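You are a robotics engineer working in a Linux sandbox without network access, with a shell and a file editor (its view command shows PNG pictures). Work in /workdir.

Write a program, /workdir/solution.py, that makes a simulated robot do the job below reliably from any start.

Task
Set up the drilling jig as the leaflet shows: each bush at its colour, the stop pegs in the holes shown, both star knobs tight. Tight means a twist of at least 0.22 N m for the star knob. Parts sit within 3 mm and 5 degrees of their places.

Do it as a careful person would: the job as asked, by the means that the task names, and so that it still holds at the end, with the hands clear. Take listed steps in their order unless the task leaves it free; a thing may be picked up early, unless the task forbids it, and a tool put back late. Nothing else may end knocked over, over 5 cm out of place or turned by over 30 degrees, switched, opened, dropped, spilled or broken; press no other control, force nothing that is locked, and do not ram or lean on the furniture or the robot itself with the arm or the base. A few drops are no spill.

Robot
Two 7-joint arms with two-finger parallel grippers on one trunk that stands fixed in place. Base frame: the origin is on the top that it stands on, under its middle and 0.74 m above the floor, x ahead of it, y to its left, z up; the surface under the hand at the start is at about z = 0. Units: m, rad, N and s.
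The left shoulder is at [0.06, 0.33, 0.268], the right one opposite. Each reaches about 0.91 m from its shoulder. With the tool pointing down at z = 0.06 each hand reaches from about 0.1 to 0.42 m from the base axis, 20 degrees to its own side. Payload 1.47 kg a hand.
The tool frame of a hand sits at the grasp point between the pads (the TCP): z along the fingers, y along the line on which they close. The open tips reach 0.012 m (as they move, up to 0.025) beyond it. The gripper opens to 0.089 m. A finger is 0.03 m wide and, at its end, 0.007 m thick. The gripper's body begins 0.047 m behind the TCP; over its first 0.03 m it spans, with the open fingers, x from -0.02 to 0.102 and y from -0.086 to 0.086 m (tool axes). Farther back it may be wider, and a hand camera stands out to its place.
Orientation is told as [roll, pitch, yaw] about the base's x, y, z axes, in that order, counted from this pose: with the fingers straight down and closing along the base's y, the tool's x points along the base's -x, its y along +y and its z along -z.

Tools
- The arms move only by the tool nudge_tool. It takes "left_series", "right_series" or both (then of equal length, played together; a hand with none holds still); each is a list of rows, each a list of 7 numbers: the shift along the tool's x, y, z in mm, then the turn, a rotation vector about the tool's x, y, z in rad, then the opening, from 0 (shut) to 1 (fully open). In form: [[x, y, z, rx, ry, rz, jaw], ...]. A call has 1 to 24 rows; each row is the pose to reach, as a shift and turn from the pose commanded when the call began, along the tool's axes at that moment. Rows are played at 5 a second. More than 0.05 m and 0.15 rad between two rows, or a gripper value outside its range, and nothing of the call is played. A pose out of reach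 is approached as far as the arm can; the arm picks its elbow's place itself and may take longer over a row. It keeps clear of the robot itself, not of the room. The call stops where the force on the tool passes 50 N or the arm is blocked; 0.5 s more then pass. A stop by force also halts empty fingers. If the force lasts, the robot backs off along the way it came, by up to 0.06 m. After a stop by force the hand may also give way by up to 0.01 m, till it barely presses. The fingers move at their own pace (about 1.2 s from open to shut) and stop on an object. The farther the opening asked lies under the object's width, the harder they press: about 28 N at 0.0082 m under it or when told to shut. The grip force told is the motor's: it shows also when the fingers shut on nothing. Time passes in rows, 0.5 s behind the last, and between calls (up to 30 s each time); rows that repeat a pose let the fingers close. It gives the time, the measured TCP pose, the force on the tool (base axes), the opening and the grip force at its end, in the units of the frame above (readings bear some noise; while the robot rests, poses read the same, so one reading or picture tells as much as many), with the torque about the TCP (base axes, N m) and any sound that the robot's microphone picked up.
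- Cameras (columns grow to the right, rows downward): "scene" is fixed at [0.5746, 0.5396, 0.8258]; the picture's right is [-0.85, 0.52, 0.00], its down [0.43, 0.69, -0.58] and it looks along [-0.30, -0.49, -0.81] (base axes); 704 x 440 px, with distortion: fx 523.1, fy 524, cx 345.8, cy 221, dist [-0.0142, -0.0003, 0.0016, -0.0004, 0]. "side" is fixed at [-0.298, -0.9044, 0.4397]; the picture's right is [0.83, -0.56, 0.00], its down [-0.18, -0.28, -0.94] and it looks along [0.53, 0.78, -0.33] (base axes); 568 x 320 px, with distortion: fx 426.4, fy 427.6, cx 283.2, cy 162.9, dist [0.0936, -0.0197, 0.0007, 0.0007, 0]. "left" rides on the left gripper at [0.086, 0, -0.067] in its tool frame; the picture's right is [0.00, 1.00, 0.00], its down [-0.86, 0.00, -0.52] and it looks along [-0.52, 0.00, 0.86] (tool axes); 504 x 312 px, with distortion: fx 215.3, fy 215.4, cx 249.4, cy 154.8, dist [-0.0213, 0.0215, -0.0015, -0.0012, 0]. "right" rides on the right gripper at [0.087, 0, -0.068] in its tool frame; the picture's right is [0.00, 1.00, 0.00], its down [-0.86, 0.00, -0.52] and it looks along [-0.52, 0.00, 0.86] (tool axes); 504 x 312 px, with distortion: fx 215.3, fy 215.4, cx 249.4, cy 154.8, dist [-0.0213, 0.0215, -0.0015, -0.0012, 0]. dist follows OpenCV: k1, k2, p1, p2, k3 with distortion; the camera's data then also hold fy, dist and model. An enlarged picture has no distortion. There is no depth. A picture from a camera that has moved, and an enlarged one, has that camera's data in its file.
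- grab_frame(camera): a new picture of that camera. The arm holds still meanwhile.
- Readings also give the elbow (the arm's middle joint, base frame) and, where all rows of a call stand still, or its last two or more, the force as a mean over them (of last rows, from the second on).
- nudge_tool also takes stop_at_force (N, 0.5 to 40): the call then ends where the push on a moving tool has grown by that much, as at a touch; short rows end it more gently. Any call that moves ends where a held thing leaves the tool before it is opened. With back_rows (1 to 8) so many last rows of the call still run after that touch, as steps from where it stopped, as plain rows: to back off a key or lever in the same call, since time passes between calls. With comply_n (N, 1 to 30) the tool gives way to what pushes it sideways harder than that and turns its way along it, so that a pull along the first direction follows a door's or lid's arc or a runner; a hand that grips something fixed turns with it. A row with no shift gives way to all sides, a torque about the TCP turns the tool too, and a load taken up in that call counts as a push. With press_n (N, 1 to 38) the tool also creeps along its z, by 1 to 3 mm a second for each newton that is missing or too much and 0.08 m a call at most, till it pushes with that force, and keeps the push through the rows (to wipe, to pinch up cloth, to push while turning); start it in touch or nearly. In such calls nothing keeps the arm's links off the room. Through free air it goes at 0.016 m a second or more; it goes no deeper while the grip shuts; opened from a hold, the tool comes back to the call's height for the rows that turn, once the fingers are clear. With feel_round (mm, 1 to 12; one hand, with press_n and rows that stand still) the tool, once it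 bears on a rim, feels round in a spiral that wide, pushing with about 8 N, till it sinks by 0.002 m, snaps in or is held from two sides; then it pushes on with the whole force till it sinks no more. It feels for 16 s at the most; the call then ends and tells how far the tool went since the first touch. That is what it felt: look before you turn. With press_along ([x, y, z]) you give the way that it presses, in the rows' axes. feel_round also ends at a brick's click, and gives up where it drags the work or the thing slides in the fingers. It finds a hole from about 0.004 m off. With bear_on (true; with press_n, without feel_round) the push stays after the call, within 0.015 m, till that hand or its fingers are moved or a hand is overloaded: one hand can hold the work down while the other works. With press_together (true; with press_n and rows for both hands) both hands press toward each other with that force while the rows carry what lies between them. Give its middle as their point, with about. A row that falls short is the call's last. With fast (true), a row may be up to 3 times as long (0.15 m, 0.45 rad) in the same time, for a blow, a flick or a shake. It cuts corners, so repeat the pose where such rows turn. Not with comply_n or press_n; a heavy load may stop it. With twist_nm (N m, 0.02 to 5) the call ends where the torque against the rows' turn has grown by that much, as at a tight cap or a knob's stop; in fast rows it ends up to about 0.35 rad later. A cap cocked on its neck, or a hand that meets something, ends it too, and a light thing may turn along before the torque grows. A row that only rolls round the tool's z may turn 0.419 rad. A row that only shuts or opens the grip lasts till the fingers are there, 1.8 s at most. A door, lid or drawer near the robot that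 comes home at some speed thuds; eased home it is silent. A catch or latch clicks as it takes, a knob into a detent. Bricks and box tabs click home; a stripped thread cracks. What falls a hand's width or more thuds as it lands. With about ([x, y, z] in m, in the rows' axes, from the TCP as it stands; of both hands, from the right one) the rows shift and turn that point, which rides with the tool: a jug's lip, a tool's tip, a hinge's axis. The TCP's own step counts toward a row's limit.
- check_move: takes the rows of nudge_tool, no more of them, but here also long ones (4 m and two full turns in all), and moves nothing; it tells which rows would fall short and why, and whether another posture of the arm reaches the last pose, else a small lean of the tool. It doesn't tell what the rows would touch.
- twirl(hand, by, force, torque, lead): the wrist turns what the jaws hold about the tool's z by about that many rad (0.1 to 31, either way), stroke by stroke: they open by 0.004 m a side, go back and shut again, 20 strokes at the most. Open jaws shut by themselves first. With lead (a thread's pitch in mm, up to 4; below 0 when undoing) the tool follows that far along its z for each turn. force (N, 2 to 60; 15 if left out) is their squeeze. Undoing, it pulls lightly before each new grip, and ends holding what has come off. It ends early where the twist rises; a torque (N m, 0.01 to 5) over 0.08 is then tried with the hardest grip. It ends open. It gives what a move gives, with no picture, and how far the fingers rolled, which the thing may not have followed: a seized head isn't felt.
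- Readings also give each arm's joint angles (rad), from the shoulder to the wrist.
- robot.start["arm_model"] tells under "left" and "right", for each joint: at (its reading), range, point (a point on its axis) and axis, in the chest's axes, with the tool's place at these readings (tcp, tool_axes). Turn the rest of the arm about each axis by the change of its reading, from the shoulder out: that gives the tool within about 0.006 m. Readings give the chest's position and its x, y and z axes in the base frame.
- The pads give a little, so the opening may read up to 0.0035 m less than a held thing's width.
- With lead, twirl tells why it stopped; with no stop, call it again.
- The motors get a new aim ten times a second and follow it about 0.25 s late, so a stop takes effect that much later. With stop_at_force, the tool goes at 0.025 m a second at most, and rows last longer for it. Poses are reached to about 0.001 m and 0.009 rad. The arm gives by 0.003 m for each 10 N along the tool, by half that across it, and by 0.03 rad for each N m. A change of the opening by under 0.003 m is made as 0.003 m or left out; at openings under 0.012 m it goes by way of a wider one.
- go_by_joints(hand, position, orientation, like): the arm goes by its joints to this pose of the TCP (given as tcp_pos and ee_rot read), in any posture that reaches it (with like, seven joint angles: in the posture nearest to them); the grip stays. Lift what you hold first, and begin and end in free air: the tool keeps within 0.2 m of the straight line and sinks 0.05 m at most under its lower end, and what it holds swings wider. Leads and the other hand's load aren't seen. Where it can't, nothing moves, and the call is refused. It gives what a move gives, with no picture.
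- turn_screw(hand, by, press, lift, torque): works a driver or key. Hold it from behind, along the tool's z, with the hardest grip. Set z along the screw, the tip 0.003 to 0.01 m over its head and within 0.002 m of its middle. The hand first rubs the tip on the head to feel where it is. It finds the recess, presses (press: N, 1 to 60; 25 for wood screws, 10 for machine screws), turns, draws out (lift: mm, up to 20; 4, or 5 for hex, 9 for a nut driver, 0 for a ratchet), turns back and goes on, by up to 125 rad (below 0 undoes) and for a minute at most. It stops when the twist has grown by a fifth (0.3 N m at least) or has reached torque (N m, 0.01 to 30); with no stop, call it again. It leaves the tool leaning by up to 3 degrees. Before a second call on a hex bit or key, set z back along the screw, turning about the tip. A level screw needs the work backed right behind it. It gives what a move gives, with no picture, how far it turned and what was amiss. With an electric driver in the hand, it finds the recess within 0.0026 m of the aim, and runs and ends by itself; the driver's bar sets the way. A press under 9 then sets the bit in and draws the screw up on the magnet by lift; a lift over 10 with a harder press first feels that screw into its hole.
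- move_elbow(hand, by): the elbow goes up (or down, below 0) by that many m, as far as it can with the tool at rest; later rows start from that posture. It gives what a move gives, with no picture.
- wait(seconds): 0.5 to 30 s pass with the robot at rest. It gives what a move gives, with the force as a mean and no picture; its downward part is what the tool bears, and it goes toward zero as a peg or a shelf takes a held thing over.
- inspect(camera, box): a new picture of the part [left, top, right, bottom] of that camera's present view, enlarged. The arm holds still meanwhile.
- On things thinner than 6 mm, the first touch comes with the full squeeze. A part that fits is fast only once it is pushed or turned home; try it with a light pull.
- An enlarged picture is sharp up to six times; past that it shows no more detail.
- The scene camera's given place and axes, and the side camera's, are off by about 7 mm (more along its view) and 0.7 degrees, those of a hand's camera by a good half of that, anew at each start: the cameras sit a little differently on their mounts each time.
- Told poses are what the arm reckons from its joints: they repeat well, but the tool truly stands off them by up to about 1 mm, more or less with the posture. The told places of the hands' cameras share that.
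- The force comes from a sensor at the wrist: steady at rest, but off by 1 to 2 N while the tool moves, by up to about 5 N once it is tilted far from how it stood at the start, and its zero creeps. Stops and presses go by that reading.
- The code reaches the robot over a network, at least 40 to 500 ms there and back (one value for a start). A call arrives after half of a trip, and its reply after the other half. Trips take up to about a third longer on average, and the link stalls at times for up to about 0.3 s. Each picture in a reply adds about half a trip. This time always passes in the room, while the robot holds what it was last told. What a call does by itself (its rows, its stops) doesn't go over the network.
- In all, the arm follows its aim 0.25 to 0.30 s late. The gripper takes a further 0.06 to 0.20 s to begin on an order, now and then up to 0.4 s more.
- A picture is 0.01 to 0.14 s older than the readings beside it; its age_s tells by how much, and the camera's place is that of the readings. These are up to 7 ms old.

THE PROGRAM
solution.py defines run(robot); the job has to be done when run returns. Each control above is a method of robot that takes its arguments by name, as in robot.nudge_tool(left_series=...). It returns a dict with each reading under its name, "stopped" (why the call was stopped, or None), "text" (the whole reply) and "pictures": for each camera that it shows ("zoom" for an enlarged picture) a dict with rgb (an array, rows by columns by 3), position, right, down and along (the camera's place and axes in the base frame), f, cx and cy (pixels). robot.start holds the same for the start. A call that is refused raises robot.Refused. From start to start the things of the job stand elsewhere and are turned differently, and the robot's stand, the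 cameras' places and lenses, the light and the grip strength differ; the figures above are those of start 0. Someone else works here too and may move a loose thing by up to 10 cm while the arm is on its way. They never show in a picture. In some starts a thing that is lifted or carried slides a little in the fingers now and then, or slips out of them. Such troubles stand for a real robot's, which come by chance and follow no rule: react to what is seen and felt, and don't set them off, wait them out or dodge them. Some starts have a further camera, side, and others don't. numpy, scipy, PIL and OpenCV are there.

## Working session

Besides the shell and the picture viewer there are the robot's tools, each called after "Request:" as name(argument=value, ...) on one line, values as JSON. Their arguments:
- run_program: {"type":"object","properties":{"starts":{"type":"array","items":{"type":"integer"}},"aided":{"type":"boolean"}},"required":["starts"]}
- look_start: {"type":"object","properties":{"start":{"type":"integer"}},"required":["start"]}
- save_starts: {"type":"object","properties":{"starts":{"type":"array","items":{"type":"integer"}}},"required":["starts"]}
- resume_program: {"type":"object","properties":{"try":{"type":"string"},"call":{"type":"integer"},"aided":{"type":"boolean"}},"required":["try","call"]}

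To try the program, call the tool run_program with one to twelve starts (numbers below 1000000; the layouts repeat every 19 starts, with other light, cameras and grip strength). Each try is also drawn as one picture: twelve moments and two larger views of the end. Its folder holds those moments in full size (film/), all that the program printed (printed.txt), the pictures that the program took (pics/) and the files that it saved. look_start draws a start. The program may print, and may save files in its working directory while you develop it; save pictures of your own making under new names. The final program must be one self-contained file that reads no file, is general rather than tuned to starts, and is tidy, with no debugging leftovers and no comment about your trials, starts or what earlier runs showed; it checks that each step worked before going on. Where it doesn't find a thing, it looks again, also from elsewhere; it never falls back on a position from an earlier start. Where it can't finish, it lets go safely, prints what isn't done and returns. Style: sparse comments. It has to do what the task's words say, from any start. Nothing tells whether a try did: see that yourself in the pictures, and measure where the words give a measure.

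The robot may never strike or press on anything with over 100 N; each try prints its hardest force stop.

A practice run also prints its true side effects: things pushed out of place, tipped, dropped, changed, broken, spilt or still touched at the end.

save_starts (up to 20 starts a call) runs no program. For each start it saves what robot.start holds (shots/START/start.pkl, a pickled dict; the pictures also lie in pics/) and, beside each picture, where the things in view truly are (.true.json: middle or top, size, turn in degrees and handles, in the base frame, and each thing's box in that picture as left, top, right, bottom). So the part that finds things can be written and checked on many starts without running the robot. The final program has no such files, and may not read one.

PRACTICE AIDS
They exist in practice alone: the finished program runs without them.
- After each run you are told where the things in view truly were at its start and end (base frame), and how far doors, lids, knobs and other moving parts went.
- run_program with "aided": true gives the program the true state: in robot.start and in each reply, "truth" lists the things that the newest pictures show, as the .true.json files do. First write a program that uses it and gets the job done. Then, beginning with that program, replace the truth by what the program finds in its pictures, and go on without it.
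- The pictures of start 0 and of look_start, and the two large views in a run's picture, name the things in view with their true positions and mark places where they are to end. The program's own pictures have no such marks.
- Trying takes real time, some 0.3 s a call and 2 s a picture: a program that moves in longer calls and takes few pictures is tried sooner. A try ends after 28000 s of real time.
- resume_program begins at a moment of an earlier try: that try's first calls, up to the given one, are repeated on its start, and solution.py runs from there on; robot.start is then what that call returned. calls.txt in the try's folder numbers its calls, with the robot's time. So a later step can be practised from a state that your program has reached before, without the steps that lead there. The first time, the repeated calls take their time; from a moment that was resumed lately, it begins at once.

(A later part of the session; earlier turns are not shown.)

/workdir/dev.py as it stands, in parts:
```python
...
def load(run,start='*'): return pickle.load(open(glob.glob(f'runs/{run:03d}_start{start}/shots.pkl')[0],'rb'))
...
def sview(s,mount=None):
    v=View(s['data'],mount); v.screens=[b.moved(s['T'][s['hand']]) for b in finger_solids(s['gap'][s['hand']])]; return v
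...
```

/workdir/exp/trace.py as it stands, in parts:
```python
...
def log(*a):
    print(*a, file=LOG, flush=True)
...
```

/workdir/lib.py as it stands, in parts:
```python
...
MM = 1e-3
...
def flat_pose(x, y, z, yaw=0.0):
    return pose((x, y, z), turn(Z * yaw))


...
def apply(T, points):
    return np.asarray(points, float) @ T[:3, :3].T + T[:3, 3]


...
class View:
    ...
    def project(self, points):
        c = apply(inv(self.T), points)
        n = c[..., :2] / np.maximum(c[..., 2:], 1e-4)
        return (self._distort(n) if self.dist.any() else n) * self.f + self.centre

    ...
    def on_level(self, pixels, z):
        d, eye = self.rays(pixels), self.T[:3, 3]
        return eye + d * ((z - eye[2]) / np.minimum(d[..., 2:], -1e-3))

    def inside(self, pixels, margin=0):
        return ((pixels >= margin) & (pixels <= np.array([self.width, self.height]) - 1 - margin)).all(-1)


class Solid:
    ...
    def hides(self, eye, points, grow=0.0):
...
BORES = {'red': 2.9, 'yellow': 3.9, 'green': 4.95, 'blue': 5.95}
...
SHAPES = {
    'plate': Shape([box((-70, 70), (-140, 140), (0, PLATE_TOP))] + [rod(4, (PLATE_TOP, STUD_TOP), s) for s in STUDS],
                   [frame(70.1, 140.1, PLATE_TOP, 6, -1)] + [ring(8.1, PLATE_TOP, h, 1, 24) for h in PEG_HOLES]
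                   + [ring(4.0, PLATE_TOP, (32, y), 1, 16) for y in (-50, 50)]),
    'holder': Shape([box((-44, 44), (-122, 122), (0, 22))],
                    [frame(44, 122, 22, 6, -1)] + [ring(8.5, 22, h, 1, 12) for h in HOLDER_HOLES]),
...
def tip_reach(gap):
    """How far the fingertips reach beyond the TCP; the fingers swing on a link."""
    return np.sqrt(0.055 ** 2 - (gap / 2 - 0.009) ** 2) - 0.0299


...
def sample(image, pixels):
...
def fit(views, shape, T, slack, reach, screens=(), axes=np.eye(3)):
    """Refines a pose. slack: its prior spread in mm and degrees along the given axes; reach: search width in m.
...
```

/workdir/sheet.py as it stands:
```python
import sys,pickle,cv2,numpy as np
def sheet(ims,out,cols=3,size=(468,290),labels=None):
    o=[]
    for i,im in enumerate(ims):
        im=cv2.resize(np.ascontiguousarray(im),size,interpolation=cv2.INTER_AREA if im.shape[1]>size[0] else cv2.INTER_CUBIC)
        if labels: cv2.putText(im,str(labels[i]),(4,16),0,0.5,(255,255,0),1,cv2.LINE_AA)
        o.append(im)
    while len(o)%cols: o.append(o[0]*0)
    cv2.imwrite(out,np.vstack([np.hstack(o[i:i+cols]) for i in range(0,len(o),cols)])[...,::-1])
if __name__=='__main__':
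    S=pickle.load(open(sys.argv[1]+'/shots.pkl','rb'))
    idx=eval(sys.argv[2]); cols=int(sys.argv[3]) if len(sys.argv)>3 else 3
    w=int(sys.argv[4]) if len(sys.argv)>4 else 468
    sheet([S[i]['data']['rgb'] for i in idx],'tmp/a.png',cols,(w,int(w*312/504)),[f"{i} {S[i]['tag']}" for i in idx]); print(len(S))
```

```bash
cd /workdir && grep -v "picture\|#" runs/014_start23/log.txt | cut -c1-210 | head -130; grep "stopped\|TROUBLE" runs/014_start23/log.txt | cut -c1-220
```

```text
start 23
held red 0.71 [-1.05   0.298  0.915] [ 0.004 -0.675 -0.   ]
held red 0.7 [-0.067  0.076  0.04 ] [-0.18   0.004 -0.002]
base 0.86 [-0.297  0.193 -0.129] 0.037831709784823024
>> == red variant 0 above [-0.339 -0.196 16.818] F [-0.1  0.  -0.1] [([0.364, 0.105, 0.078], 1, [0.065, 0.092])]
>> probe [ 0.041 -0.131 11.617] F [-0.2 -0.3  0.2] [([0.365, 0.105, 0.074], 0, [0.06, 0.087])]
      held aim-meas [ 0.047 -0.048 -0.616] togo 11.62 F [ 0.  -0.3  0.7] Tq [-0.01, -0.04, -0.01] rot [-0.251 -0.124 -0.222]
      held aim-meas [ 0.047 -0.048 -1.616] togo 11.62 F [-0.4 -1.   3.1] Tq [-0.02, 0.0, 0.0] rot [-0.251 -0.124 -0.222]
      held aim-meas [-0.053 -0.298 -2.616] togo 11.62 F [-1.1 -1.7  5.2] Tq [-0.05, 0.0, -0.01] rot [-0.251 -0.124 -0.222]
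      held aim-meas [-0.228 -0.623 -3.616] togo 11.62 F [-0.7 -0.6  6. ] Tq [-0.03, -0.01, 0.0] rot [-0.103 -0.21  -0.222]
      held aim-meas [-0.403 -0.773 -4.616] togo 11.62 F [-1.2 -1.5  7.7] Tq [-0.04, 0.0, 0.0] rot [-0.103 -0.21  -0.222]
      held aim-meas [-0.703 -1.148 -5.616] togo 11.62 F [-1.8 -2.4  9.4] Tq [-0.05, 0.03, 0.0] rot [-0.103 -0.21  -0.222]
      held aim-meas [-1.153 -1.648 -6.516] togo 11.52 F [-1.5 -1.6 10.4] Tq [-0.01, 0.01, 0.01] rot [ 0.096 -0.325 -0.222]
      held aim-meas [-1.428 -1.948 -7.516] togo 11.52 F [-0.8 -2.6 12.2] Tq [-0.06, 0.01, 0.02] rot [ 0.096 -0.325 -0.222]
      held aim-meas [-1.628 -2.298 -6.316] togo 9.32 F [ 0.4 -0.8  9.5] Tq [0.01, -0.04, 0.02] rot [ 0.216 -0.46  -0.281]
      held aim-meas [-1.428 -2.398 -7.316] togo 9.32 F [ 0.3 -0.7 11. ] Tq [0.01, -0.02, 0.0] rot [ 0.216 -0.46  -0.281]
      held aim-meas [-1.528 -2.398 -8.316] togo 9.32 F [-1.4 -1.2 13. ] Tq [-0.01, 0.03, -0.01] rot [ 0.245 -0.411 -0.28 ]
      held aim-meas [-1.878 -2.798 -9.116] togo 9.12 F [-0.8 -2.2 14.4] Tq [-0.03, 0.0, 0.0] rot [ 0.216 -0.46  -0.281]
      held aim-meas [-1.978 -3.148 -9.416] togo 8.42 F [ 0.3 -0.6 14.2] Tq [0.05, -0.03, 0.01] rot [ 0.386 -0.624 -0.225]
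      held aim-meas [-1.878 -3.148 -9.716] togo 7.72 F [ 0.1 -0.4 14.4] Tq [0.02, -0.05, 0.01] rot [ 0.386 -0.624 -0.225]
      held aim-meas [ -1.878  -3.148 -10.616] togo 7.62 F [-0.8 -1.9 17.5] Tq [-0.02, -0.01, 0.01] rot [ 0.386 -0.624 -0.225]
      held aim-meas [ -2.278  -3.523 -11.216] togo 7.22 F [-1.1 -2.1 17.4] Tq [0.0, 0.0, -0.08] rot [ 0.864 -0.368  0.07 ]
      held aim-meas [ -2.653  -3.948 -12.216] togo 7.22 F [-0.4 -0.8 17.7] Tq [0.02, 0.0, -0.04] rot [ 0.914 -0.396  0.185]
      held aim-meas [ -2.653  -4.448 -12.416] togo 6.42 F [-0.9 -1.5 18.9] Tq [0.01, -0.01, -0.03] rot [ 1.014 -0.453  0.185]
>> in hand [0.071 0.065 6.427] F [-1.1 -1.5 18.4] [([0.365, 0.105, 0.07], 1, [0.056, 0.083])]
>> relaxed [-0.389 -1.341  6.425] F [ 5.2  7.6 -3.6] [([0.364, 0.104, 0.07], 3, [0.056, 0.084])]
>> let go [-0.389 -1.441  6.425] F [-0.2 -0.2  0.2] [([0.364, 0.104, 0.07], 3, [0.056, 0.084])]
>> touch [-0.632 -1.518  9.254] F [-0.1 -0.1  0.4] [([0.364, 0.104, 0.07], 2, [0.056, 0.083])]
      top aim-meas [-0.547 -0.047 -0.047] togo 9.25 F [-0.1 -0.2  0.4] Tq [0.01, -0.01, 0.0] rot [-0.509  0.223  0.183]
      top aim-meas [-0.547 -0.147 -1.847] togo 9.05 F [-1.  -1.3  3.4] Tq [0.01, -0.01, 0.01] rot [ 0.016 -0.013  0.184]
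      top aim-meas [-1.097 -1.172 -3.647] togo 8.85 F [-1.5 -2.   6.1] Tq [0.0, 0.0, 0.0] rot [ 0.115 -0.07   0.184]
      top aim-meas [-1.572 -1.672 -5.647] togo 8.85 F [-2.  -2.3  8.3] Tq [-0.05, 0.04, -0.01] rot [ 0.115 -0.07   0.184]
      top aim-meas [-1.972 -2.247 -7.647] togo 8.85 F [-1.  -2.4 10.7] Tq [-0.1, 0.04, 0.01] rot [ 0.215 -0.127  0.184]
      top aim-meas [-2.222 -2.747 -9.647] togo 8.85 F [-1.1 -2.3 13.1] Tq [-0.1, 0.07, 0.01] rot [ 0.314 -0.184  0.184]
      top aim-meas [ -2.397  -3.222 -11.547] togo 8.75 F [-1.4 -2.2 15.8] Tq [-0.1, 0.06, -0.01] rot [ 0.463 -0.27   0.184]
      top aim-meas [ -2.747  -3.772 -13.547] togo 8.75 F [-2.5 -3.7 19.4] Tq [-0.14, 0.09, -0.01] rot [ 0.406 -0.369  0.182]
      top aim-meas [ -3.272  -4.497 -14.547] togo 7.75 F [-1.9 -2.4 20.7] Tq [-0.09, 0.05, -0.01] rot [ 0.654 -0.512  0.182]
      top aim-meas [ -3.647  -4.997 -15.747] togo 6.95 F [-1.6 -1.6 22. ] Tq [-0.04, 0.05, 0.0] rot [ 0.853 -0.626  0.181]
      top aim-meas [ -4.047  -5.297 -17.647] togo 6.85 F [-1.6 -1.2 23.7] Tq [-0.04, 0.04, -0.01] rot [ 0.903 -0.654  0.296]
      top aim-meas [ -4.347  -5.697 -19.547] togo 6.75 F [-2.2 -3.9 28.9] Tq [-0.13, 0.06, 0.0] rot [ 0.845 -0.754  0.179]
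      top aim-meas [ -4.697  -6.372 -20.447] togo 5.65 F [-1.4 -2.4 28.1] Tq [-0.06, 0.02, 0.01] rot [ 1.044 -0.868  0.179]
      top aim-meas [ -5.047  -6.872 -20.747] togo 3.95 F [-0.5 -0.7 27.3] Tq [0.01, -0.02, -0.01] rot [ 1.293 -1.011  0.178]
      top aim-meas [ -5.372  -7.047 -20.847] togo 2.05 F [-0.6 -0.9 27.5] Tq [0.02, 0.0, 0.0] rot [ 1.293 -1.011  0.178]
      top aim-meas [ -5.322  -7.172 -22.147] togo 1.35 F [-1.6 -2.1 30.8] Tq [-0.04, 0.01, 0.0] rot [ 1.243 -0.983  0.178]
      top aim-meas [ -5.722  -7.697 -24.147] togo 1.35 F [-1.6 -1.9 33.6] Tq [-0.09, 0.07, -0.01] rot [ 1.293 -1.011  0.178]
      top aim-meas [ -6.222  -8.172 -26.147] togo 1.35 F [-2.9 -3.6 37.2] Tq [-0.15, 0.09, -0.01] rot [ 1.293 -1.011  0.178]
>> pushed [ 0.261 -0.117  1.364] F [-2.9 -3.5 37.2] [([0.365, 0.104, 0.062], 2, [0.048, 0.076])]
>> up [-6.624 -9.452 34.849] F [0.  0.  0.3] [([0.365, 0.104, 0.062], 2, [0.048, 0.076])]
held yellow 0.69 [-1.041  0.413  1.261] [ 0.104 -0.478  0.   ]
held yellow 0.61 [-0.231  0.028  0.167] [-0.023 -0.112 -0.   ]
base 0.79 [-0.234  0.469  0.024] 0.03283277293564195
>> == yellow variant 1 above [ 0.288  0.037 17.504] F [-0.3 -0.1 -0.3] [([0.365, 0.069, 0.079], 1, [0.066, 0.093])]
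>> probe [ 0.466 -0.644 11.405] F [ 0.2 -0.6  0.4] [([0.365, 0.069, 0.073], 1, [0.06, 0.087])]
      held aim-meas [-0.336  0.551 -0.403] togo 11.40 F [ 0.5 -0.5  0.7] Tq [-0.01, -0.04, 0.0] rot [-0.125 -0.18  -0.162]
      held aim-meas [-0.336  0.751 -1.003] togo 11.00 F [ 0.1 -1.3  2.5] Tq [-0.04, -0.04, 0.0] rot [-0.125 -0.18  -0.162]
      held aim-meas [-0.111  0.426 -0.103] togo 9.10 F [ 0.1 -0.2  0.6] Tq [-0.03, -0.03, 0.02] rot [-0.125 -0.18  -0.162]
      held aim-meas [-0.111  0.526 -1.103] togo 9.10 F [-0.5 -0.8  2.9] Tq [-0.02, -0.02, 0.02] rot [-0.125 -0.18  -0.162]
      held aim-meas [-0.236  0.226 -2.103] togo 9.10 F [-1.1 -1.6  4.9] Tq [-0.05, 0.0, 0.0] rot [-0.125 -0.18  -0.162]
      held aim-meas [-0.711 -0.174 -2.903] togo 8.90 F [-1.3 -2.2  6.3] Tq [-0.05, 0.0, 0.01] rot [-0.125 -0.18  -0.162]
>> in hand [ 0.466 -0.844  8.905] F [-1.6 -2.3  6. ] [([0.365, 0.069, 0.071], 1, [0.058, 0.084])]
>> relaxed [ 0.502 -0.763  8.805] F [ 1.1  2.3 -0.5] [([0.365, 0.068, 0.071], 1, [0.057, 0.084])]
>> let go [ 0.502 -0.763  8.805] F [-0.1  0.   0. ] [([0.365, 0.068, 0.071], 1, [0.057, 0.084])]
>> touch [ 0.089 -0.36   9.896] F [-0.3  0.1  0.4] [([0.365, 0.069, 0.071], 0, [0.057, 0.084])]
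      top aim-meas [0.021 0.262 0.   ] togo 9.90 F [-0.1  0.   0.4] Tq [0.0, -0.04, 0.0] rot [-0.11  -0.124 -0.104]
      top aim-meas [-0.179 -0.038 -1.9  ] togo 9.80 F [-1.1 -1.3  3.9] Tq [-0.04, -0.01, -0.01] rot [-0.125 -0.18  -0.104]
      top aim-meas [-0.554 -0.263 -3.5  ] togo 9.40 F [-1.1 -1.2  6.3] Tq [-0.06, 0.03, 0.0] rot [-0.069 -0.194 -0.105]
      top aim-meas [-0.929 -0.763 -4.6  ] togo 8.50 F [-0.4 -2.   6.8] Tq [-0.08, 0.01, -0.01] rot [-0.044 -0.32  -0.22 ]
      top aim-meas [-1.029 -1.163 -6.6  ] togo 8.50 F [-1.9 -1.6  9.8] Tq [-0.07, 0.04, -0.03] rot [ 0.122 -0.364 -0.164]
      top aim-meas [-1.504 -1.563 -8.5  ] togo 8.40 F [-1.9 -3.3 13.4] Tq [-0.14, 0.03, 0.0] rot [ 0.012 -0.335 -0.163]
      top aim-meas [-1.679 -2.188 -9.   ] togo 6.90 F [-1.2 -2.  13.6] Tq [-0.08, 0.03, -0.01] rot [ 0.218 -0.449 -0.165]
      top aim-meas [ -1.979  -2.688 -10.5  ] togo 6.40 F [-2.  -3.  16.1] Tq [-0.12, 0.05, -0.02] rot [ 0.218 -0.449 -0.165]
      top aim-meas [ -2.379  -3.438 -12.5  ] togo 6.40 F [-2.4 -2.8 19.2] Tq [-0.15, 0.06, -0.02] rot [ 0.274 -0.464 -0.165]
      top aim-meas [ -3.079  -3.938 -13.7  ] togo 5.60 F [-2.3 -2.5 20.3] Tq [-0.11, 0.07, -0.01] rot [ 0.466 -0.634 -0.167]
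      top aim-meas [ -3.554  -4.463 -14.3  ] togo 4.20 F [-0.5 -1.4 20.3] Tq [-0.07, 0.02, -0.01] rot [ 0.603 -0.788 -0.113]
      top aim-meas [ -3.579  -4.813 -16.3  ] togo 4.20 F [-1.6 -3.1 24.6] Tq [-0.14, 0.07, 0.0] rot [ 0.573 -0.899 -0.172]
      top aim-meas [ -3.879  -5.288 -17.2  ] togo 3.10 F [-1.3 -2.2 26.1] Tq [-0.08, 0.04, 0.0] rot [ 0.794 -0.958 -0.174]
      top aim-meas [ -4.204  -6.038 -17.6  ] togo 1.50 F [-1.2 -1.8 25.8] Tq [-0.08, 0.01, -0.01] rot [ 0.794 -0.958 -0.174]
      top aim-meas [ -4.504  -6.388 -19.2  ] togo 1.10 F [-1.3 -1.3 28.3] Tq [-0.09, 0.03, -0.01] rot [ 0.931 -1.113 -0.177]
      top aim-meas [ -4.829  -6.813 -21.2  ] togo 1.10 F [-2.3 -2.9 32.2] Tq [-0.17, 0.1, 0.0] rot [ 0.875 -1.099 -0.177]
      top aim-meas [ -5.404  -7.538 -23.1  ] togo 1.00 F [-2.8 -2.8 35.2] Tq [-0.22, 0.12, -0.01] rot [ 0.945 -1.058 -0.176]
>> pushed [0.719 0.275 1.011] F [-3.  -2.7 35.2] [([0.365, 0.068, 0.062], 2, [0.048, 0.076])]
>> up [-5.548 -7.924 37.496] F [ 0.   0.2 -0.1] [([0.365, 0.068, 0.062], 1, [0.048, 0.076])]
held green 0.64 [-1.273  0.294  1.592] [ 0.164 -0.578  0.001]
held green 0.6 [-0.059  0.014  0.098] [-0.055  0.039 -0.001]
base 0.79 [-0.003  0.342  0.085] 0.0009461372399917021
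>> == green variant 2 above [ 0.636  0.276 16.995] F [-0.3  0.  -0.4] [([0.365, 0.033, 0.079], 1, [0.066, 0.093])]
>> probe [ 0.536 -0.024 11.495] F [-0.3 -0.4  1.1] [([0.365, 0.033, 0.074], 1, [0.06, 0.087])]
      held aim-meas [-0.487  0.036 -0.494] togo 11.49 F [ 0.  -0.3  1.5] Tq [-0.03, -0.01, 0.0] rot [ 0.017 -0.07  -0.128]
      held aim-meas [-0.487  0.036 -1.494] togo 11.49 F [-0.4 -0.8  3.3] Tq [-0.06, 0.01, 0.0] rot [ 0.002 -0.125 -0.129]
      held aim-meas [-0.587 -0.164 -2.494] togo 11.49 F [-1.3 -1.7  5.2] Tq [-0.07, 0.0, 0.0] rot [ 0.002 -0.125 -0.129]
      held aim-meas [-0.912 -0.589 -3.494] togo 11.49 F [-2.  -2.5  7.4] Tq [-0.1, 0.02, -0.01] rot [ 0.017 -0.07  -0.128]
      held aim-meas [-1.212 -1.114 -4.394] togo 11.39 F [-0.2 -2.2  8. ] Tq [-0.04, -0.01, 0.0] rot [ 0.083 -0.265 -0.245]
      held aim-meas [-1.162 -1.064 -4.694] togo 10.69 F [-1.1 -0.9  8.5] Tq [-0.02, 0.01, -0.01] rot [ 0.305 -0.324 -0.131]
      held aim-meas [-1.437 -1.289 -5.694] togo 10.69 F [-0.8 -2.7  9.9] Tq [-0.07, 0.0, -0.01] rot [ 0.194 -0.295 -0.188]
      held aim-meas [-1.437 -1.964 -5.194] togo 9.19 F [-1.1 -0.5  9.2] Tq [-0.01, 0.03, -0.03] rot [ 0.305 -0.324 -0.131]
      held aim-meas [-1.712 -2.089 -5.994] togo 8.99 F [-1.8 -1.3 11. ] Tq [-0.03, 0.05, -0.01] rot [ 0.305 -0.324 -0.131]
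      held aim-meas [-1.962 -2.314 -6.194] togo 8.19 F [ 0.3 -0.2 10.4] Tq [0.03, -0.04, -0.01] rot [ 0.441 -0.479 -0.075]
      held aim-meas [-1.962 -2.314 -6.694] togo 7.69 F [ 0.3 -0.1 10.8] Tq [0.0, -0.02, -0.02] rot [ 0.441 -0.479 -0.075]
      held aim-meas [-1.962 -2.314 -7.694] togo 7.69 F [-0.1 -0.8 12. ] Tq [0.01, -0.02, 0.01] rot [ 0.441 -0.479 -0.075]
      held aim-meas [-1.987 -2.514 -8.694] togo 7.69 F [-0.8 -1.5 13.9] Tq [-0.03, -0.01, 0.01] rot [ 0.441 -0.479 -0.075]
>> in hand [ 0.129 -0.521  7.696] F [-1.1 -1.6 13.5] [([0.365, 0.032, 0.07], 1, [0.056, 0.083])]
>> relaxed [-0.171 -0.921  7.696] F [ 4.1  4.3 -2.6] [([0.365, 0.032, 0.07], 1, [0.056, 0.083])]
>> let go [ 0.029 -1.021  7.596] F [-0.3  0.   0.2] [([0.365, 0.032, 0.07], 1, [0.056, 0.083])]
>> touch [-1.038 -1.698  8.936] F [-0.6 -0.3  1. ] [([0.365, 0.032, 0.07], 1, [0.056, 0.083])]
      top aim-meas [0.762 1.435 0.   ] togo 8.93 F [-0.5 -0.3  0.9] Tq [-0.01, -0.03, 0.0] rot [-0.297  0.311 -0.069]
      top aim-meas [ 0.762  1.335 -1.9  ] togo 8.83 F [ 0.8 -0.1  2.7] Tq [0.03, -0.08, -0.01] rot [-0.09   0.196 -0.184]
      top aim-meas [ 0.862  1.31  -3.9  ] togo 8.83 F [-1.7 -1.1  6.9] Tq [-0.03, -0.03, -0.01] rot [-0.09   0.196 -0.069]
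      top aim-meas [ 0.337  0.935 -5.8  ] togo 8.73 F [-1.8 -3.  11. ] Tq [-0.13, 0.0, 0.01] rot [-0.201  0.226 -0.184]
      top aim-meas [-0.113  0.185 -7.8  ] togo 8.73 F [-2.3 -3.1 14. ] Tq [-0.13, 0.04, 0.0] rot [-0.12   0.086 -0.127]
      top aim-meas [-0.588 -0.59  -9.3  ] togo 8.23 F [-2.  -2.  14.8] Tq [-0.07, 0.01, 0.0] rot [ 0.102  0.026 -0.07 ]
      top aim-meas [ -1.388  -0.79  -10.1  ] togo 7.03 F [-1.  -0.4 15.1] Tq [0.01, -0.02, 0.01] rot [ 0.349 -0.158 -0.071]
      top aim-meas [ -1.638  -0.99  -11.9  ] togo 6.83 F [-1.4 -2.6 19.3] Tq [-0.06, -0.02, 0.0] rot [ 0.223 -0.184 -0.186]
      top aim-meas [ -1.788  -1.64  -12.7  ] togo 5.63 F [-1.1 -1.8 20.5] Tq [-0.04, -0.02, -0.01] rot [ 0.445 -0.243 -0.187]
      top aim-meas [ -1.863  -2.09  -13.5  ] togo 4.43 F [-1.  -1.6 20.6] Tq [-0.05, -0.02, -0.01] rot [ 0.445 -0.243 -0.187]
      top aim-meas [ -2.113  -2.59  -13.3  ] togo 2.23 F [-0.6 -0.5 20.2] Tq [-0.02, -0.05, 0.01] rot [ 0.581 -0.398 -0.131]
      top aim-meas [ -2.113  -2.29  -13.9  ] togo 0.83 F [-0.9 -0.8 21.2] Tq [0.0, -0.05, 0.0] rot [ 0.581 -0.398 -0.131]
      top aim-meas [ -2.438  -2.59  -15.9  ] togo 0.83 F [-2.4 -2.5 26.2] Tq [-0.12, 0.03, 0.0] rot [ 0.471 -0.369 -0.131]
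      top aim-meas [ -2.938  -3.215 -17.9  ] togo 0.83 F [-2.9 -2.5 29.4] Tq [-0.14, 0.07, -0.01] rot [ 0.581 -0.398 -0.131]
      top aim-meas [ -3.663  -3.84  -19.9  ] togo 0.83 F [-1.9 -2.5 32. ] Tq [-0.18, 0.05, 0.01] rot [ 0.663 -0.539 -0.133]
      top aim-meas [ -4.138  -4.465 -21.9  ] togo 0.83 F [-3.4 -4.2 36.2] Tq [-0.24, 0.07, 0.01] rot [ 0.552 -0.509 -0.133]
>> pushed [-0.31  -1.046  0.839] F [-3.5 -4.2 36.3] [([0.365, 0.032, 0.062], 1, [0.048, 0.075])]
>> up [-6.474 -7.436 38.636] F [-0.3  0.1  0.2] [([0.365, 0.032, 0.062], 1, [0.049, 0.075])]
TROUBLE no grasp blue
real time 410.3059878349304 cpu 2.087397745
['stopped', 'text', 'time_s', 'left_tcp_pos', 'left_ee_rot', 'left_contact_force', 'left_ft_torque', 'left_finger_gap', 'left_grip_force', 'left_joint angles', 'left_elbow', 'right_tcp_pos', 'right_ee_rot', 'right_contac
   #48 r nudge_tool 2.9s t=518.4 17 {'stop_at_force': 3} p [364.2 103.6 107.8] F [-0.1 -0.1  0.4] gap 0.0 stopped in row 13 (right hand): touch [line]
   #106 r nudge_tool 3.2s t=583.5 16 {'stop_at_force': 3} p [364.6  68.5 108.6] F [-0.3  0.1  0.4] gap 0.0 stopped in row 12 (right hand): touch [line]
   #170 r nudge_tool 2.9s t=654.5 16 {'stop_at_force': 3} p [364.1  31.2 107.7] F [-0.6 -0.3  1. ] gap 0.0 stopped in row 13 (right hand): touch [line]
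TROUBLE no grasp blue
```

```bash
cd /workdir
python3 - <<'EOF'
import pickle,numpy as np
from sheet import sheet
ims=[pickle.load(open(f'shots/{i}/start.pkl','rb'))['pictures']['scene']['rgb'] for i in range(19)]
sheet(ims[:12],'tmp/a.png',3,(640,400),list(range(12)))
sheet(ims[12:],'tmp/b.png',3,(640,400),list(range(12,19)))
EOF
python3 sheet.py runs/008_start27 "range(0,16)" 4 480 && cp tmp/a.png tmp/c.png && python3 - <<'EOF'
import pickle,numpy as np
from sheet import sheet
ims=[pickle.load(open(f'shots/{i}/start.pkl','rb'))['pictures']['scene']['rgb'] for i in range(19)]
sheet(ims[:12],'tmp/a.png',3,(640,400),list(range(12)))
EOF
```

```text
25
```

View /workdir/tmp/a.png

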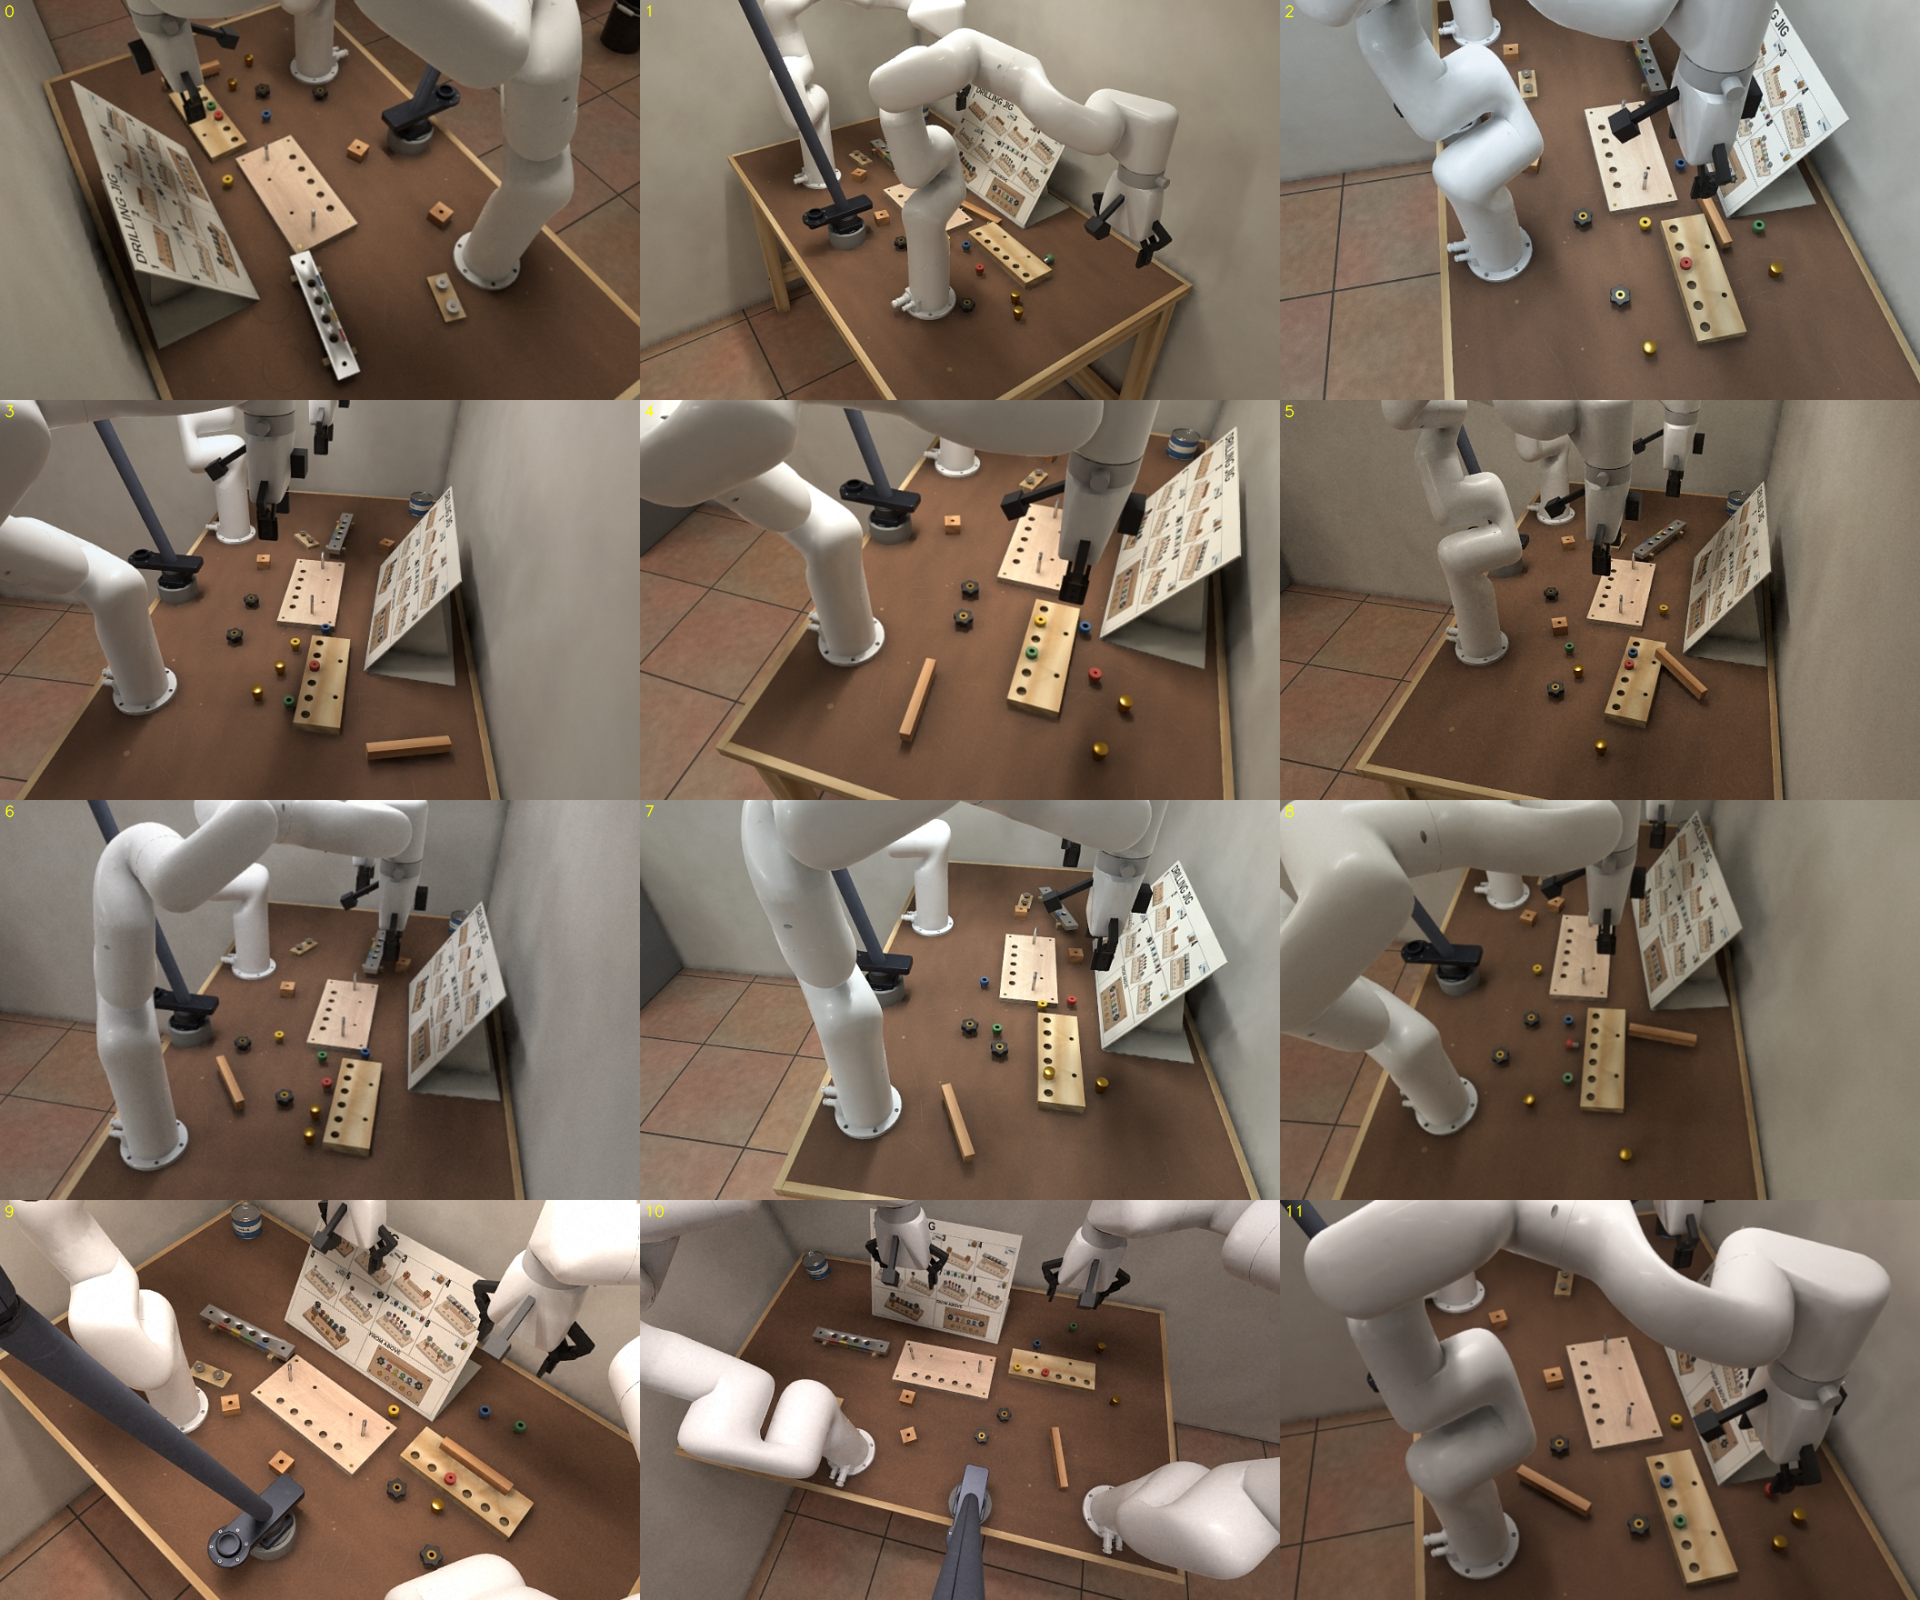

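View /workdir/tmp/c.png

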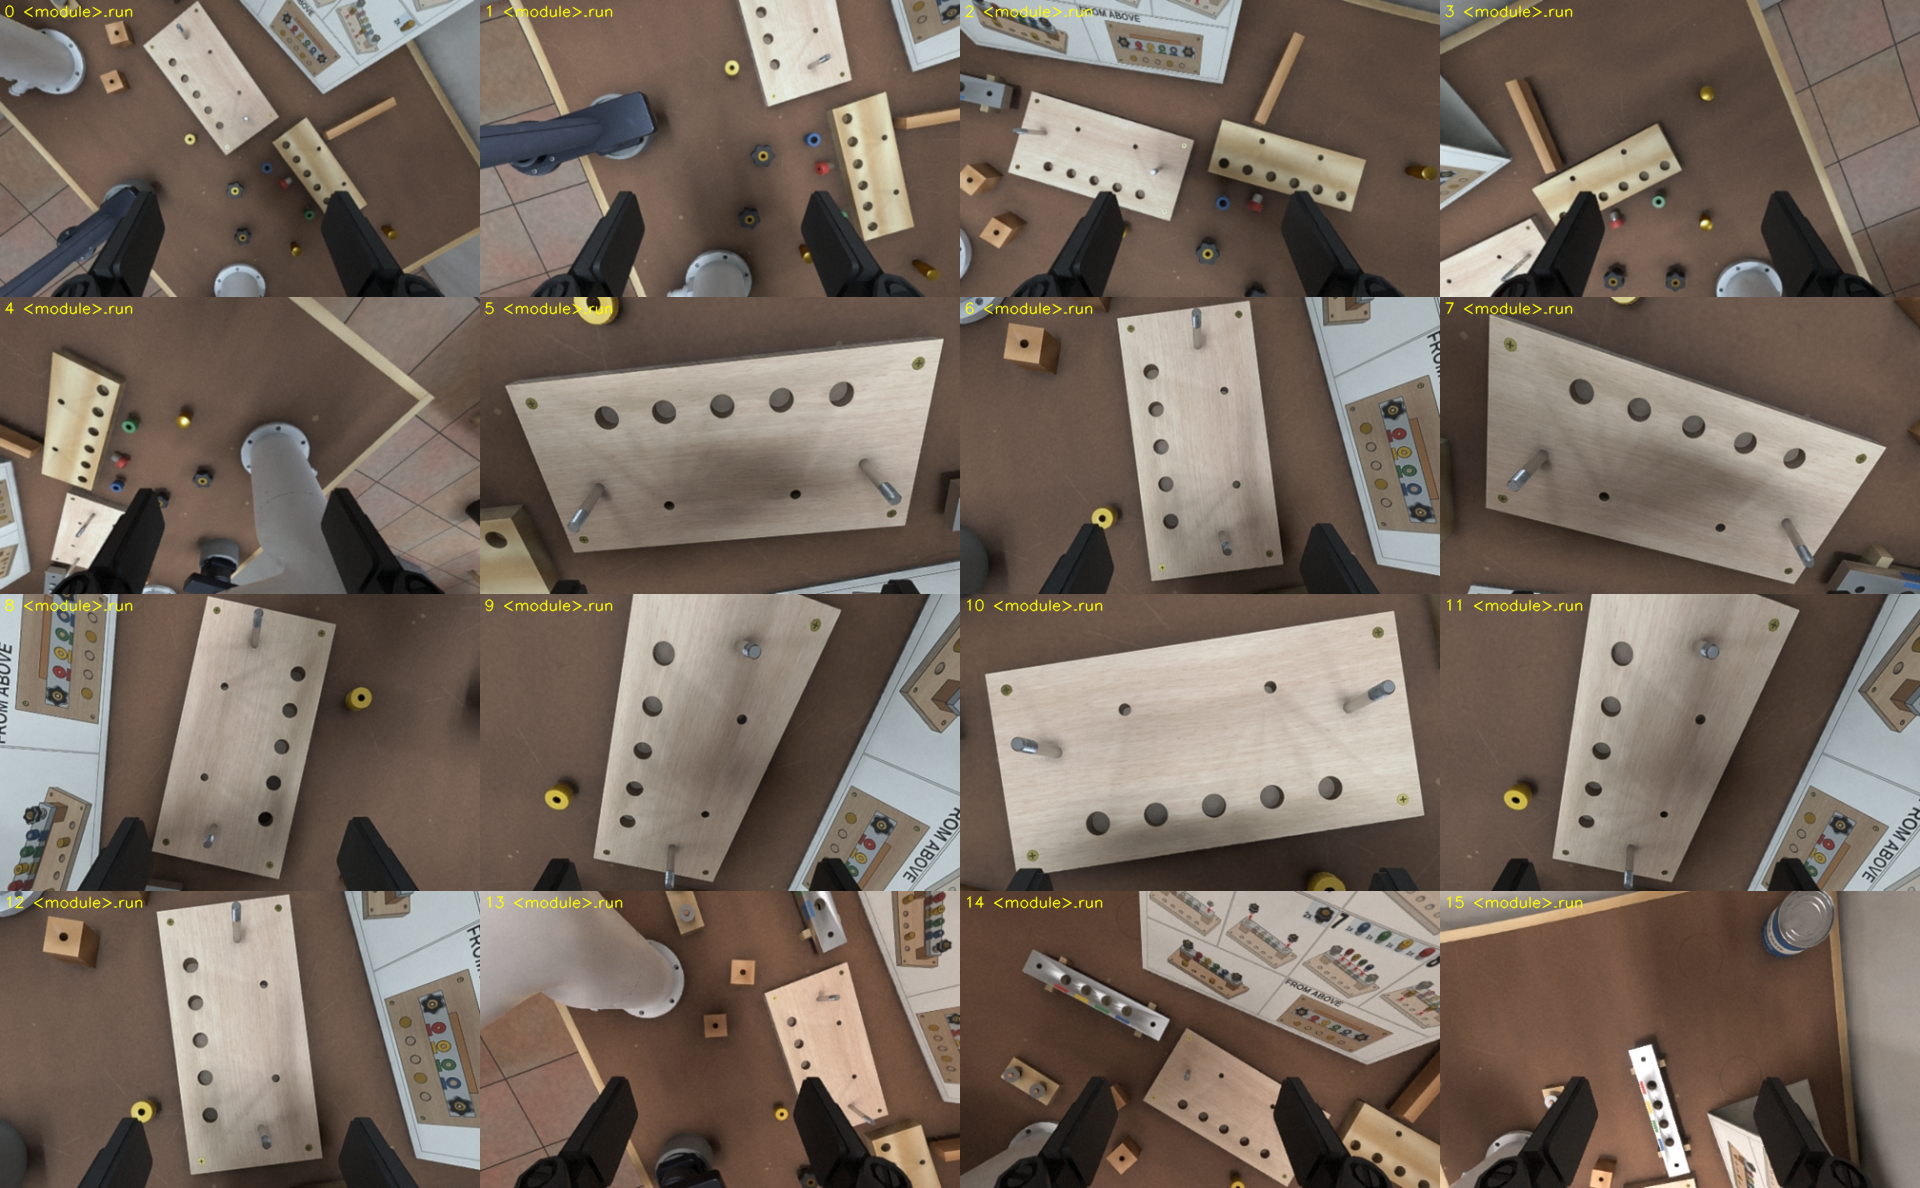

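```bash
cd /workdir && cat > t10.py <<'EOF'
from dev import *
from t8 import cal
import collections
NAMES = {'pinned fence': ('fence', 18.5), 'riser block': ('riser', 15), 'guide bar': ('bar', 7), 'wide washer': ('washer', 1.25), 'star knob': ('knob', 12.5), 'brass stop peg': ('peg', 16), 'bush holder': ('holder', 11), **{c + ' drill bush': (c, 13.25) for c in BORES}}
def Tof(t):
    kind,h=NAMES[t['name']]; yaw=np.radians(t['yaw'])+(np.pi/2 if kind in('fence','bar','holder') else 0)
    return kind,flat_pose(*t['centre'][:2],t['centre'][2]-h*MM,yaw)
a=np.arange(8)*np.pi/4
circ=lambda r,z:np.column_stack([r*np.cos(a),r*np.sin(a),np.full(8,z)])*MM
PTS={'fence':np.array([[0,y,37] for y in range(-60,61,20)])*MM,'riser':circ(12,30),'bar':np.array([[12,y,14] for y in range(-110,111,30)])*MM,'washer':circ(8,2.5),'knob':circ(12.5,25),'peg':circ(6,32),'holder':np.array([[5,y,22] for y in range(-110,111,30)])*MM,**{c:circ(8,26.5) for c in BORES}}
def table(v):
    u=np.stack(np.meshgrid(np.arange(2,v.width,4),np.arange(2,v.height,4)),-1).reshape(-1,2)
    P=v.on_level(u,0); ok=(P[:,0]>0.05)&(P[:,0]<0.62)&(np.abs(P[:,1])<0.55)
    L=np.log(v.rgb[u[:,1],u[:,0]][ok]+8.0); C=np.c_[L[:,0]-L[:,1],L[:,2]-L[:,1],L.mean(1)]
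    m=np.array([0.3,-0.19,4.55])
    for s in (2,1.5,1,1,1,1):
        w=np.exp(-0.5*(((C-m)/np.array([0.06,0.06,0.25])/s)**2).sum(1)); m=w@C/w.sum()
    return m,w.mean()
if __name__=='__main__':
  D=collections.defaultdict(list)
  for run,st in [(7,2),(8,27),(8,33),(8,37),(9,4),(10,23),(10,42),(10,61),(10,80),(11,23),(11,42),(11,61)]:
    S=load(run,st); tb=collections.defaultdict(list)
    for s in S:
        v=sview(s)
        if v.f[0]>330 or v.T[2,3]<0.24: continue
        m,w=table(v); tb[s['hand']].append(m)
        L=np.log(v.rgb+8.0).astype(np.float32); C=np.dstack([L[...,0]-L[...,1],L[...,2]-L[...,1],L.mean(-1)])-m.astype(np.float32)
        for t in s['truth'] or []:
            if t['name'] not in NAMES or t['tilt']>3: continue
            kind,T=Tof(t)
            if not v.inside(v.project(T[:3,3]),10): continue
            T,sc=fit([v],SHAPES[kind],T,(6,6,0,0,0,2),0.01)
            if sc<0.45: continue
            P=apply(T,PTS[kind]); ok=v.inside(v.project(P))
            for x in v.screens: ok&=~x.hides(v.T[:3,3],P,0.004)
            D[kind]+=list(sample(C,v.project(P[ok])))
        D['table']+=list(sample(C,np.random.rand(60,2)*[503,180]))
    print(run,st,{k:(np.mean(x,0).round(2),np.std(x,0).round(2)) for k,x in tb.items()})
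  for k,x in D.items(): x=np.array(x); print(k,len(x),np.percentile(x,[10,50,90],axis=0).T.round(2).tolist())
  pickle.dump(dict(D),open('tmp/col.pkl','wb'))
EOF
timeout 550 python3 t10.py; python3 -c "import matplotlib; print(matplotlib.__version__)"
```

```text
7 2 {'right': (array([ 0.26, -0.2 ,  4.58]), array([0.  , 0.  , 0.06])), 'left': (array([ 0.22, -0.19,  4.57]), array([0.  , 0.  , 0.05]))}
8 27 {'right': (array([ 0.18, -0.14,  4.5 ]), array([0.01, 0.  , 0.04])), 'left': (array([ 0.29, -0.21,  4.42]), array([0.  , 0.  , 0.07]))}
8 33 {'right': (array([ 0.33, -0.27,  4.34]), array([0.  , 0.  , 0.06])), 'left': (array([ 0.27, -0.23,  4.4 ]), array([0.  , 0.  , 0.07]))}
8 37 {'right': (array([ 0.28, -0.22,  4.5 ]), array([0.  , 0.  , 0.06])), 'left': (array([ 0.28, -0.23,  4.4 ]), array([0.  , 0.  , 0.04]))}
9 4 {'left': (array([ 0.29, -0.26,  4.2 ]), array([0., 0., 0.])), 'right': (array([ 0.29, -0.25,  4.59]), array([0., 0., 0.]))}
10 23 {'left': (array([ 0.3 , -0.29,  4.27]), array([0.  , 0.  , 0.11])), 'right': (array([ 0.34, -0.3 ,  4.37]), array([0., 0., 0.]))}
10 42 {'left': (array([ 0.25, -0.23,  4.22]), array([0.  , 0.  , 0.08])), 'right': (array([ 0.26, -0.22,  4.36]), array([0., 0., 0.]))}
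10 61 {'left': (array([ 0.3 , -0.23,  4.41]), array([0.  , 0.  , 0.07])), 'right': (array([ 0.29, -0.25,  4.36]), array([0., 0., 0.]))}
10 80 {'left': (array([ 0.28, -0.24,  4.31]), array([0.  , 0.  , 0.06])), 'right': (array([ 0.3 , -0.25,  4.35]), array([0., 0., 0.]))}
11 23 {'left': (array([ 0.3 , -0.29,  4.33]), array([0.  , 0.  , 0.13])), 'right': (array([ 0.34, -0.3 ,  4.37]), array([0., 0., 0.]))}
11 42 {'left': (array([ 0.25, -0.23,  4.21]), array([0.  , 0.  , 0.07])), 'right': (array([ 0.26, -0.22,  4.37]), array([0., 0., 0.]))}
11 61 {'left': (array([ 0.3 , -0.23,  4.44]), array([0.  , 0.  , 0.09])), 'right': (array([ 0.29, -0.25,  4.36]), array([0., 0., 0.]))}
fence 81 [[-0.01, 0.0, 0.02], [-0.15, -0.13, -0.1], [0.45, 0.55, 0.61]]
green 74 [[-0.65, -0.51, -0.37], [-0.18, -0.12, 0.04], [0.11, 0.29, 0.63]]
blue 219 [[-0.59, -0.53, -0.4], [0.4, 0.47, 0.51], [-0.15, 0.19, 0.37]]
bar 92 [[-0.28, -0.27, -0.25], [0.18, 0.21, 0.23], [0.56, 0.9, 1.11]]
riser 535 [[-0.02, 0.0, 0.04], [-0.15, -0.12, -0.07], [0.34, 0.57, 0.7]]
washer 280 [[-0.29, -0.23, -0.15], [0.02, 0.17, 0.24], [0.25, 0.7, 1.14]]
peg 128 [[-0.16, 0.01, 0.05], [-0.92, -0.83, -0.38], [-0.5, -0.14, 0.79]]
knob 320 [[-0.27, -0.24, -0.2], [0.14, 0.19, 0.23], [-0.59, -0.18, 0.04]]
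table 5640 [[-0.22, -0.01, 0.02], [-0.03, 0.01, 0.14], [-0.18, 0.08, 0.78]]
yellow 225 [[-0.13, -0.07, -0.05], [-0.83, -0.63, -0.33], [0.27, 0.49, 0.72]]
holder 103 [[-0.14, -0.1, -0.07], [-0.11, -0.08, -0.02], [0.48, 0.66, 0.75]]
red 63 [[0.15, 0.36, 0.51], [-0.02, 0.08, 0.15], [-0.13, 0.22, 0.5]]Traceback (most recent call last):
  File "<string>", line 1, in <module>
    import matplotlib; print(matplotlib.__version__)
    ^^^^^^^^^^^^^^^^^
ModuleNotFoundError: No module named 'matplotlib'
```

```bash
cd /workdir && python3 - <<'EOF'
import pickle,json,glob
for i in range(19):
    seen={}
    for f in glob.glob(f'shots/{i}/pics/*.true.json'):
        for t in json.load(open(f))['things']: seen[(t['name'],tuple(t['centre']))]=t
    odd=[(t['name'],t['centre'],t['yaw'],t['tilt'],t['foot_top_z'],t['size']) for t in seen.values() if (t['tilt']>0 or (t['foot_top_z'][0]>0.0 and t['name'] not in('guide bar','wide washer') and not(0.007<t['foot_top_z'][0]<0.0095 and 'fence' not in t['name'])))]
    print(i,len(seen),odd)
print(set(k[0] for k in seen))
EOF
python3 sheet.py runs/004_start17 "range(0,24)" 4 480
```

```text
0 16 []
1 16 [('pinned fence', [0.361, -0.116, 0.009], 104.0, 90, [0.0, 0.018], [0.15, 0.018, 0.037]), ('green drill bush', [0.393, -0.382, 0.01], 76.0, 77, [-0.008, 0.028], [0.022, 0.022, 0.026])]
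2 16 []
3 16 []
4 16 []
5 16 [('pinned fence', [0.531, -0.34, 0.023], 138.0, 6, [-0.002, 0.048], [0.15, 0.018, 0.037])]
6 16 []
7 16 []
8 16 [('red drill bush', [0.305, -0.171, 0.01], -136.0, 77, [-0.006, 0.026], [0.022, 0.022, 0.026])]
9 16 [('pinned fence', [0.35, -0.205, 0.028], -90.0, 0, [0.009, 0.046], [0.15, 0.018, 0.037])]
10 16 []
11 16 []
12 16 [('pinned fence', [0.439, -0.336, 0.028], -137.0, 0, [0.009, 0.046], [0.15, 0.018, 0.037])]
13 16 []
14 16 [('pinned fence', [0.539, -0.254, 0.022], -154.0, 5, [-0.002, 0.047], [0.15, 0.018, 0.037])]
15 16 []
16 16 [('yellow drill bush', [0.361, 0.027, 0.01], 83.0, 81, [-0.005, 0.026], [0.022, 0.022, 0.026])]
17 16 [('pinned fence', [0.484, -0.054, 0.009], 96.0, 90, [0.0, 0.018], [0.15, 0.018, 0.037])]
18 16 [('blue drill bush', [0.454, -0.21, 0.013], -24.0, 180, [0.0, 0.027], [0.022, 0.022, 0.026])]
{'riser block', 'bush holder', 'blue drill bush', 'leaflet', 'green drill bush', 'star knob', 'yellow drill bush', 'brass stop peg', 'red drill bush', 'pinned fence', 'guide bar', 'wide washer'}
31
```

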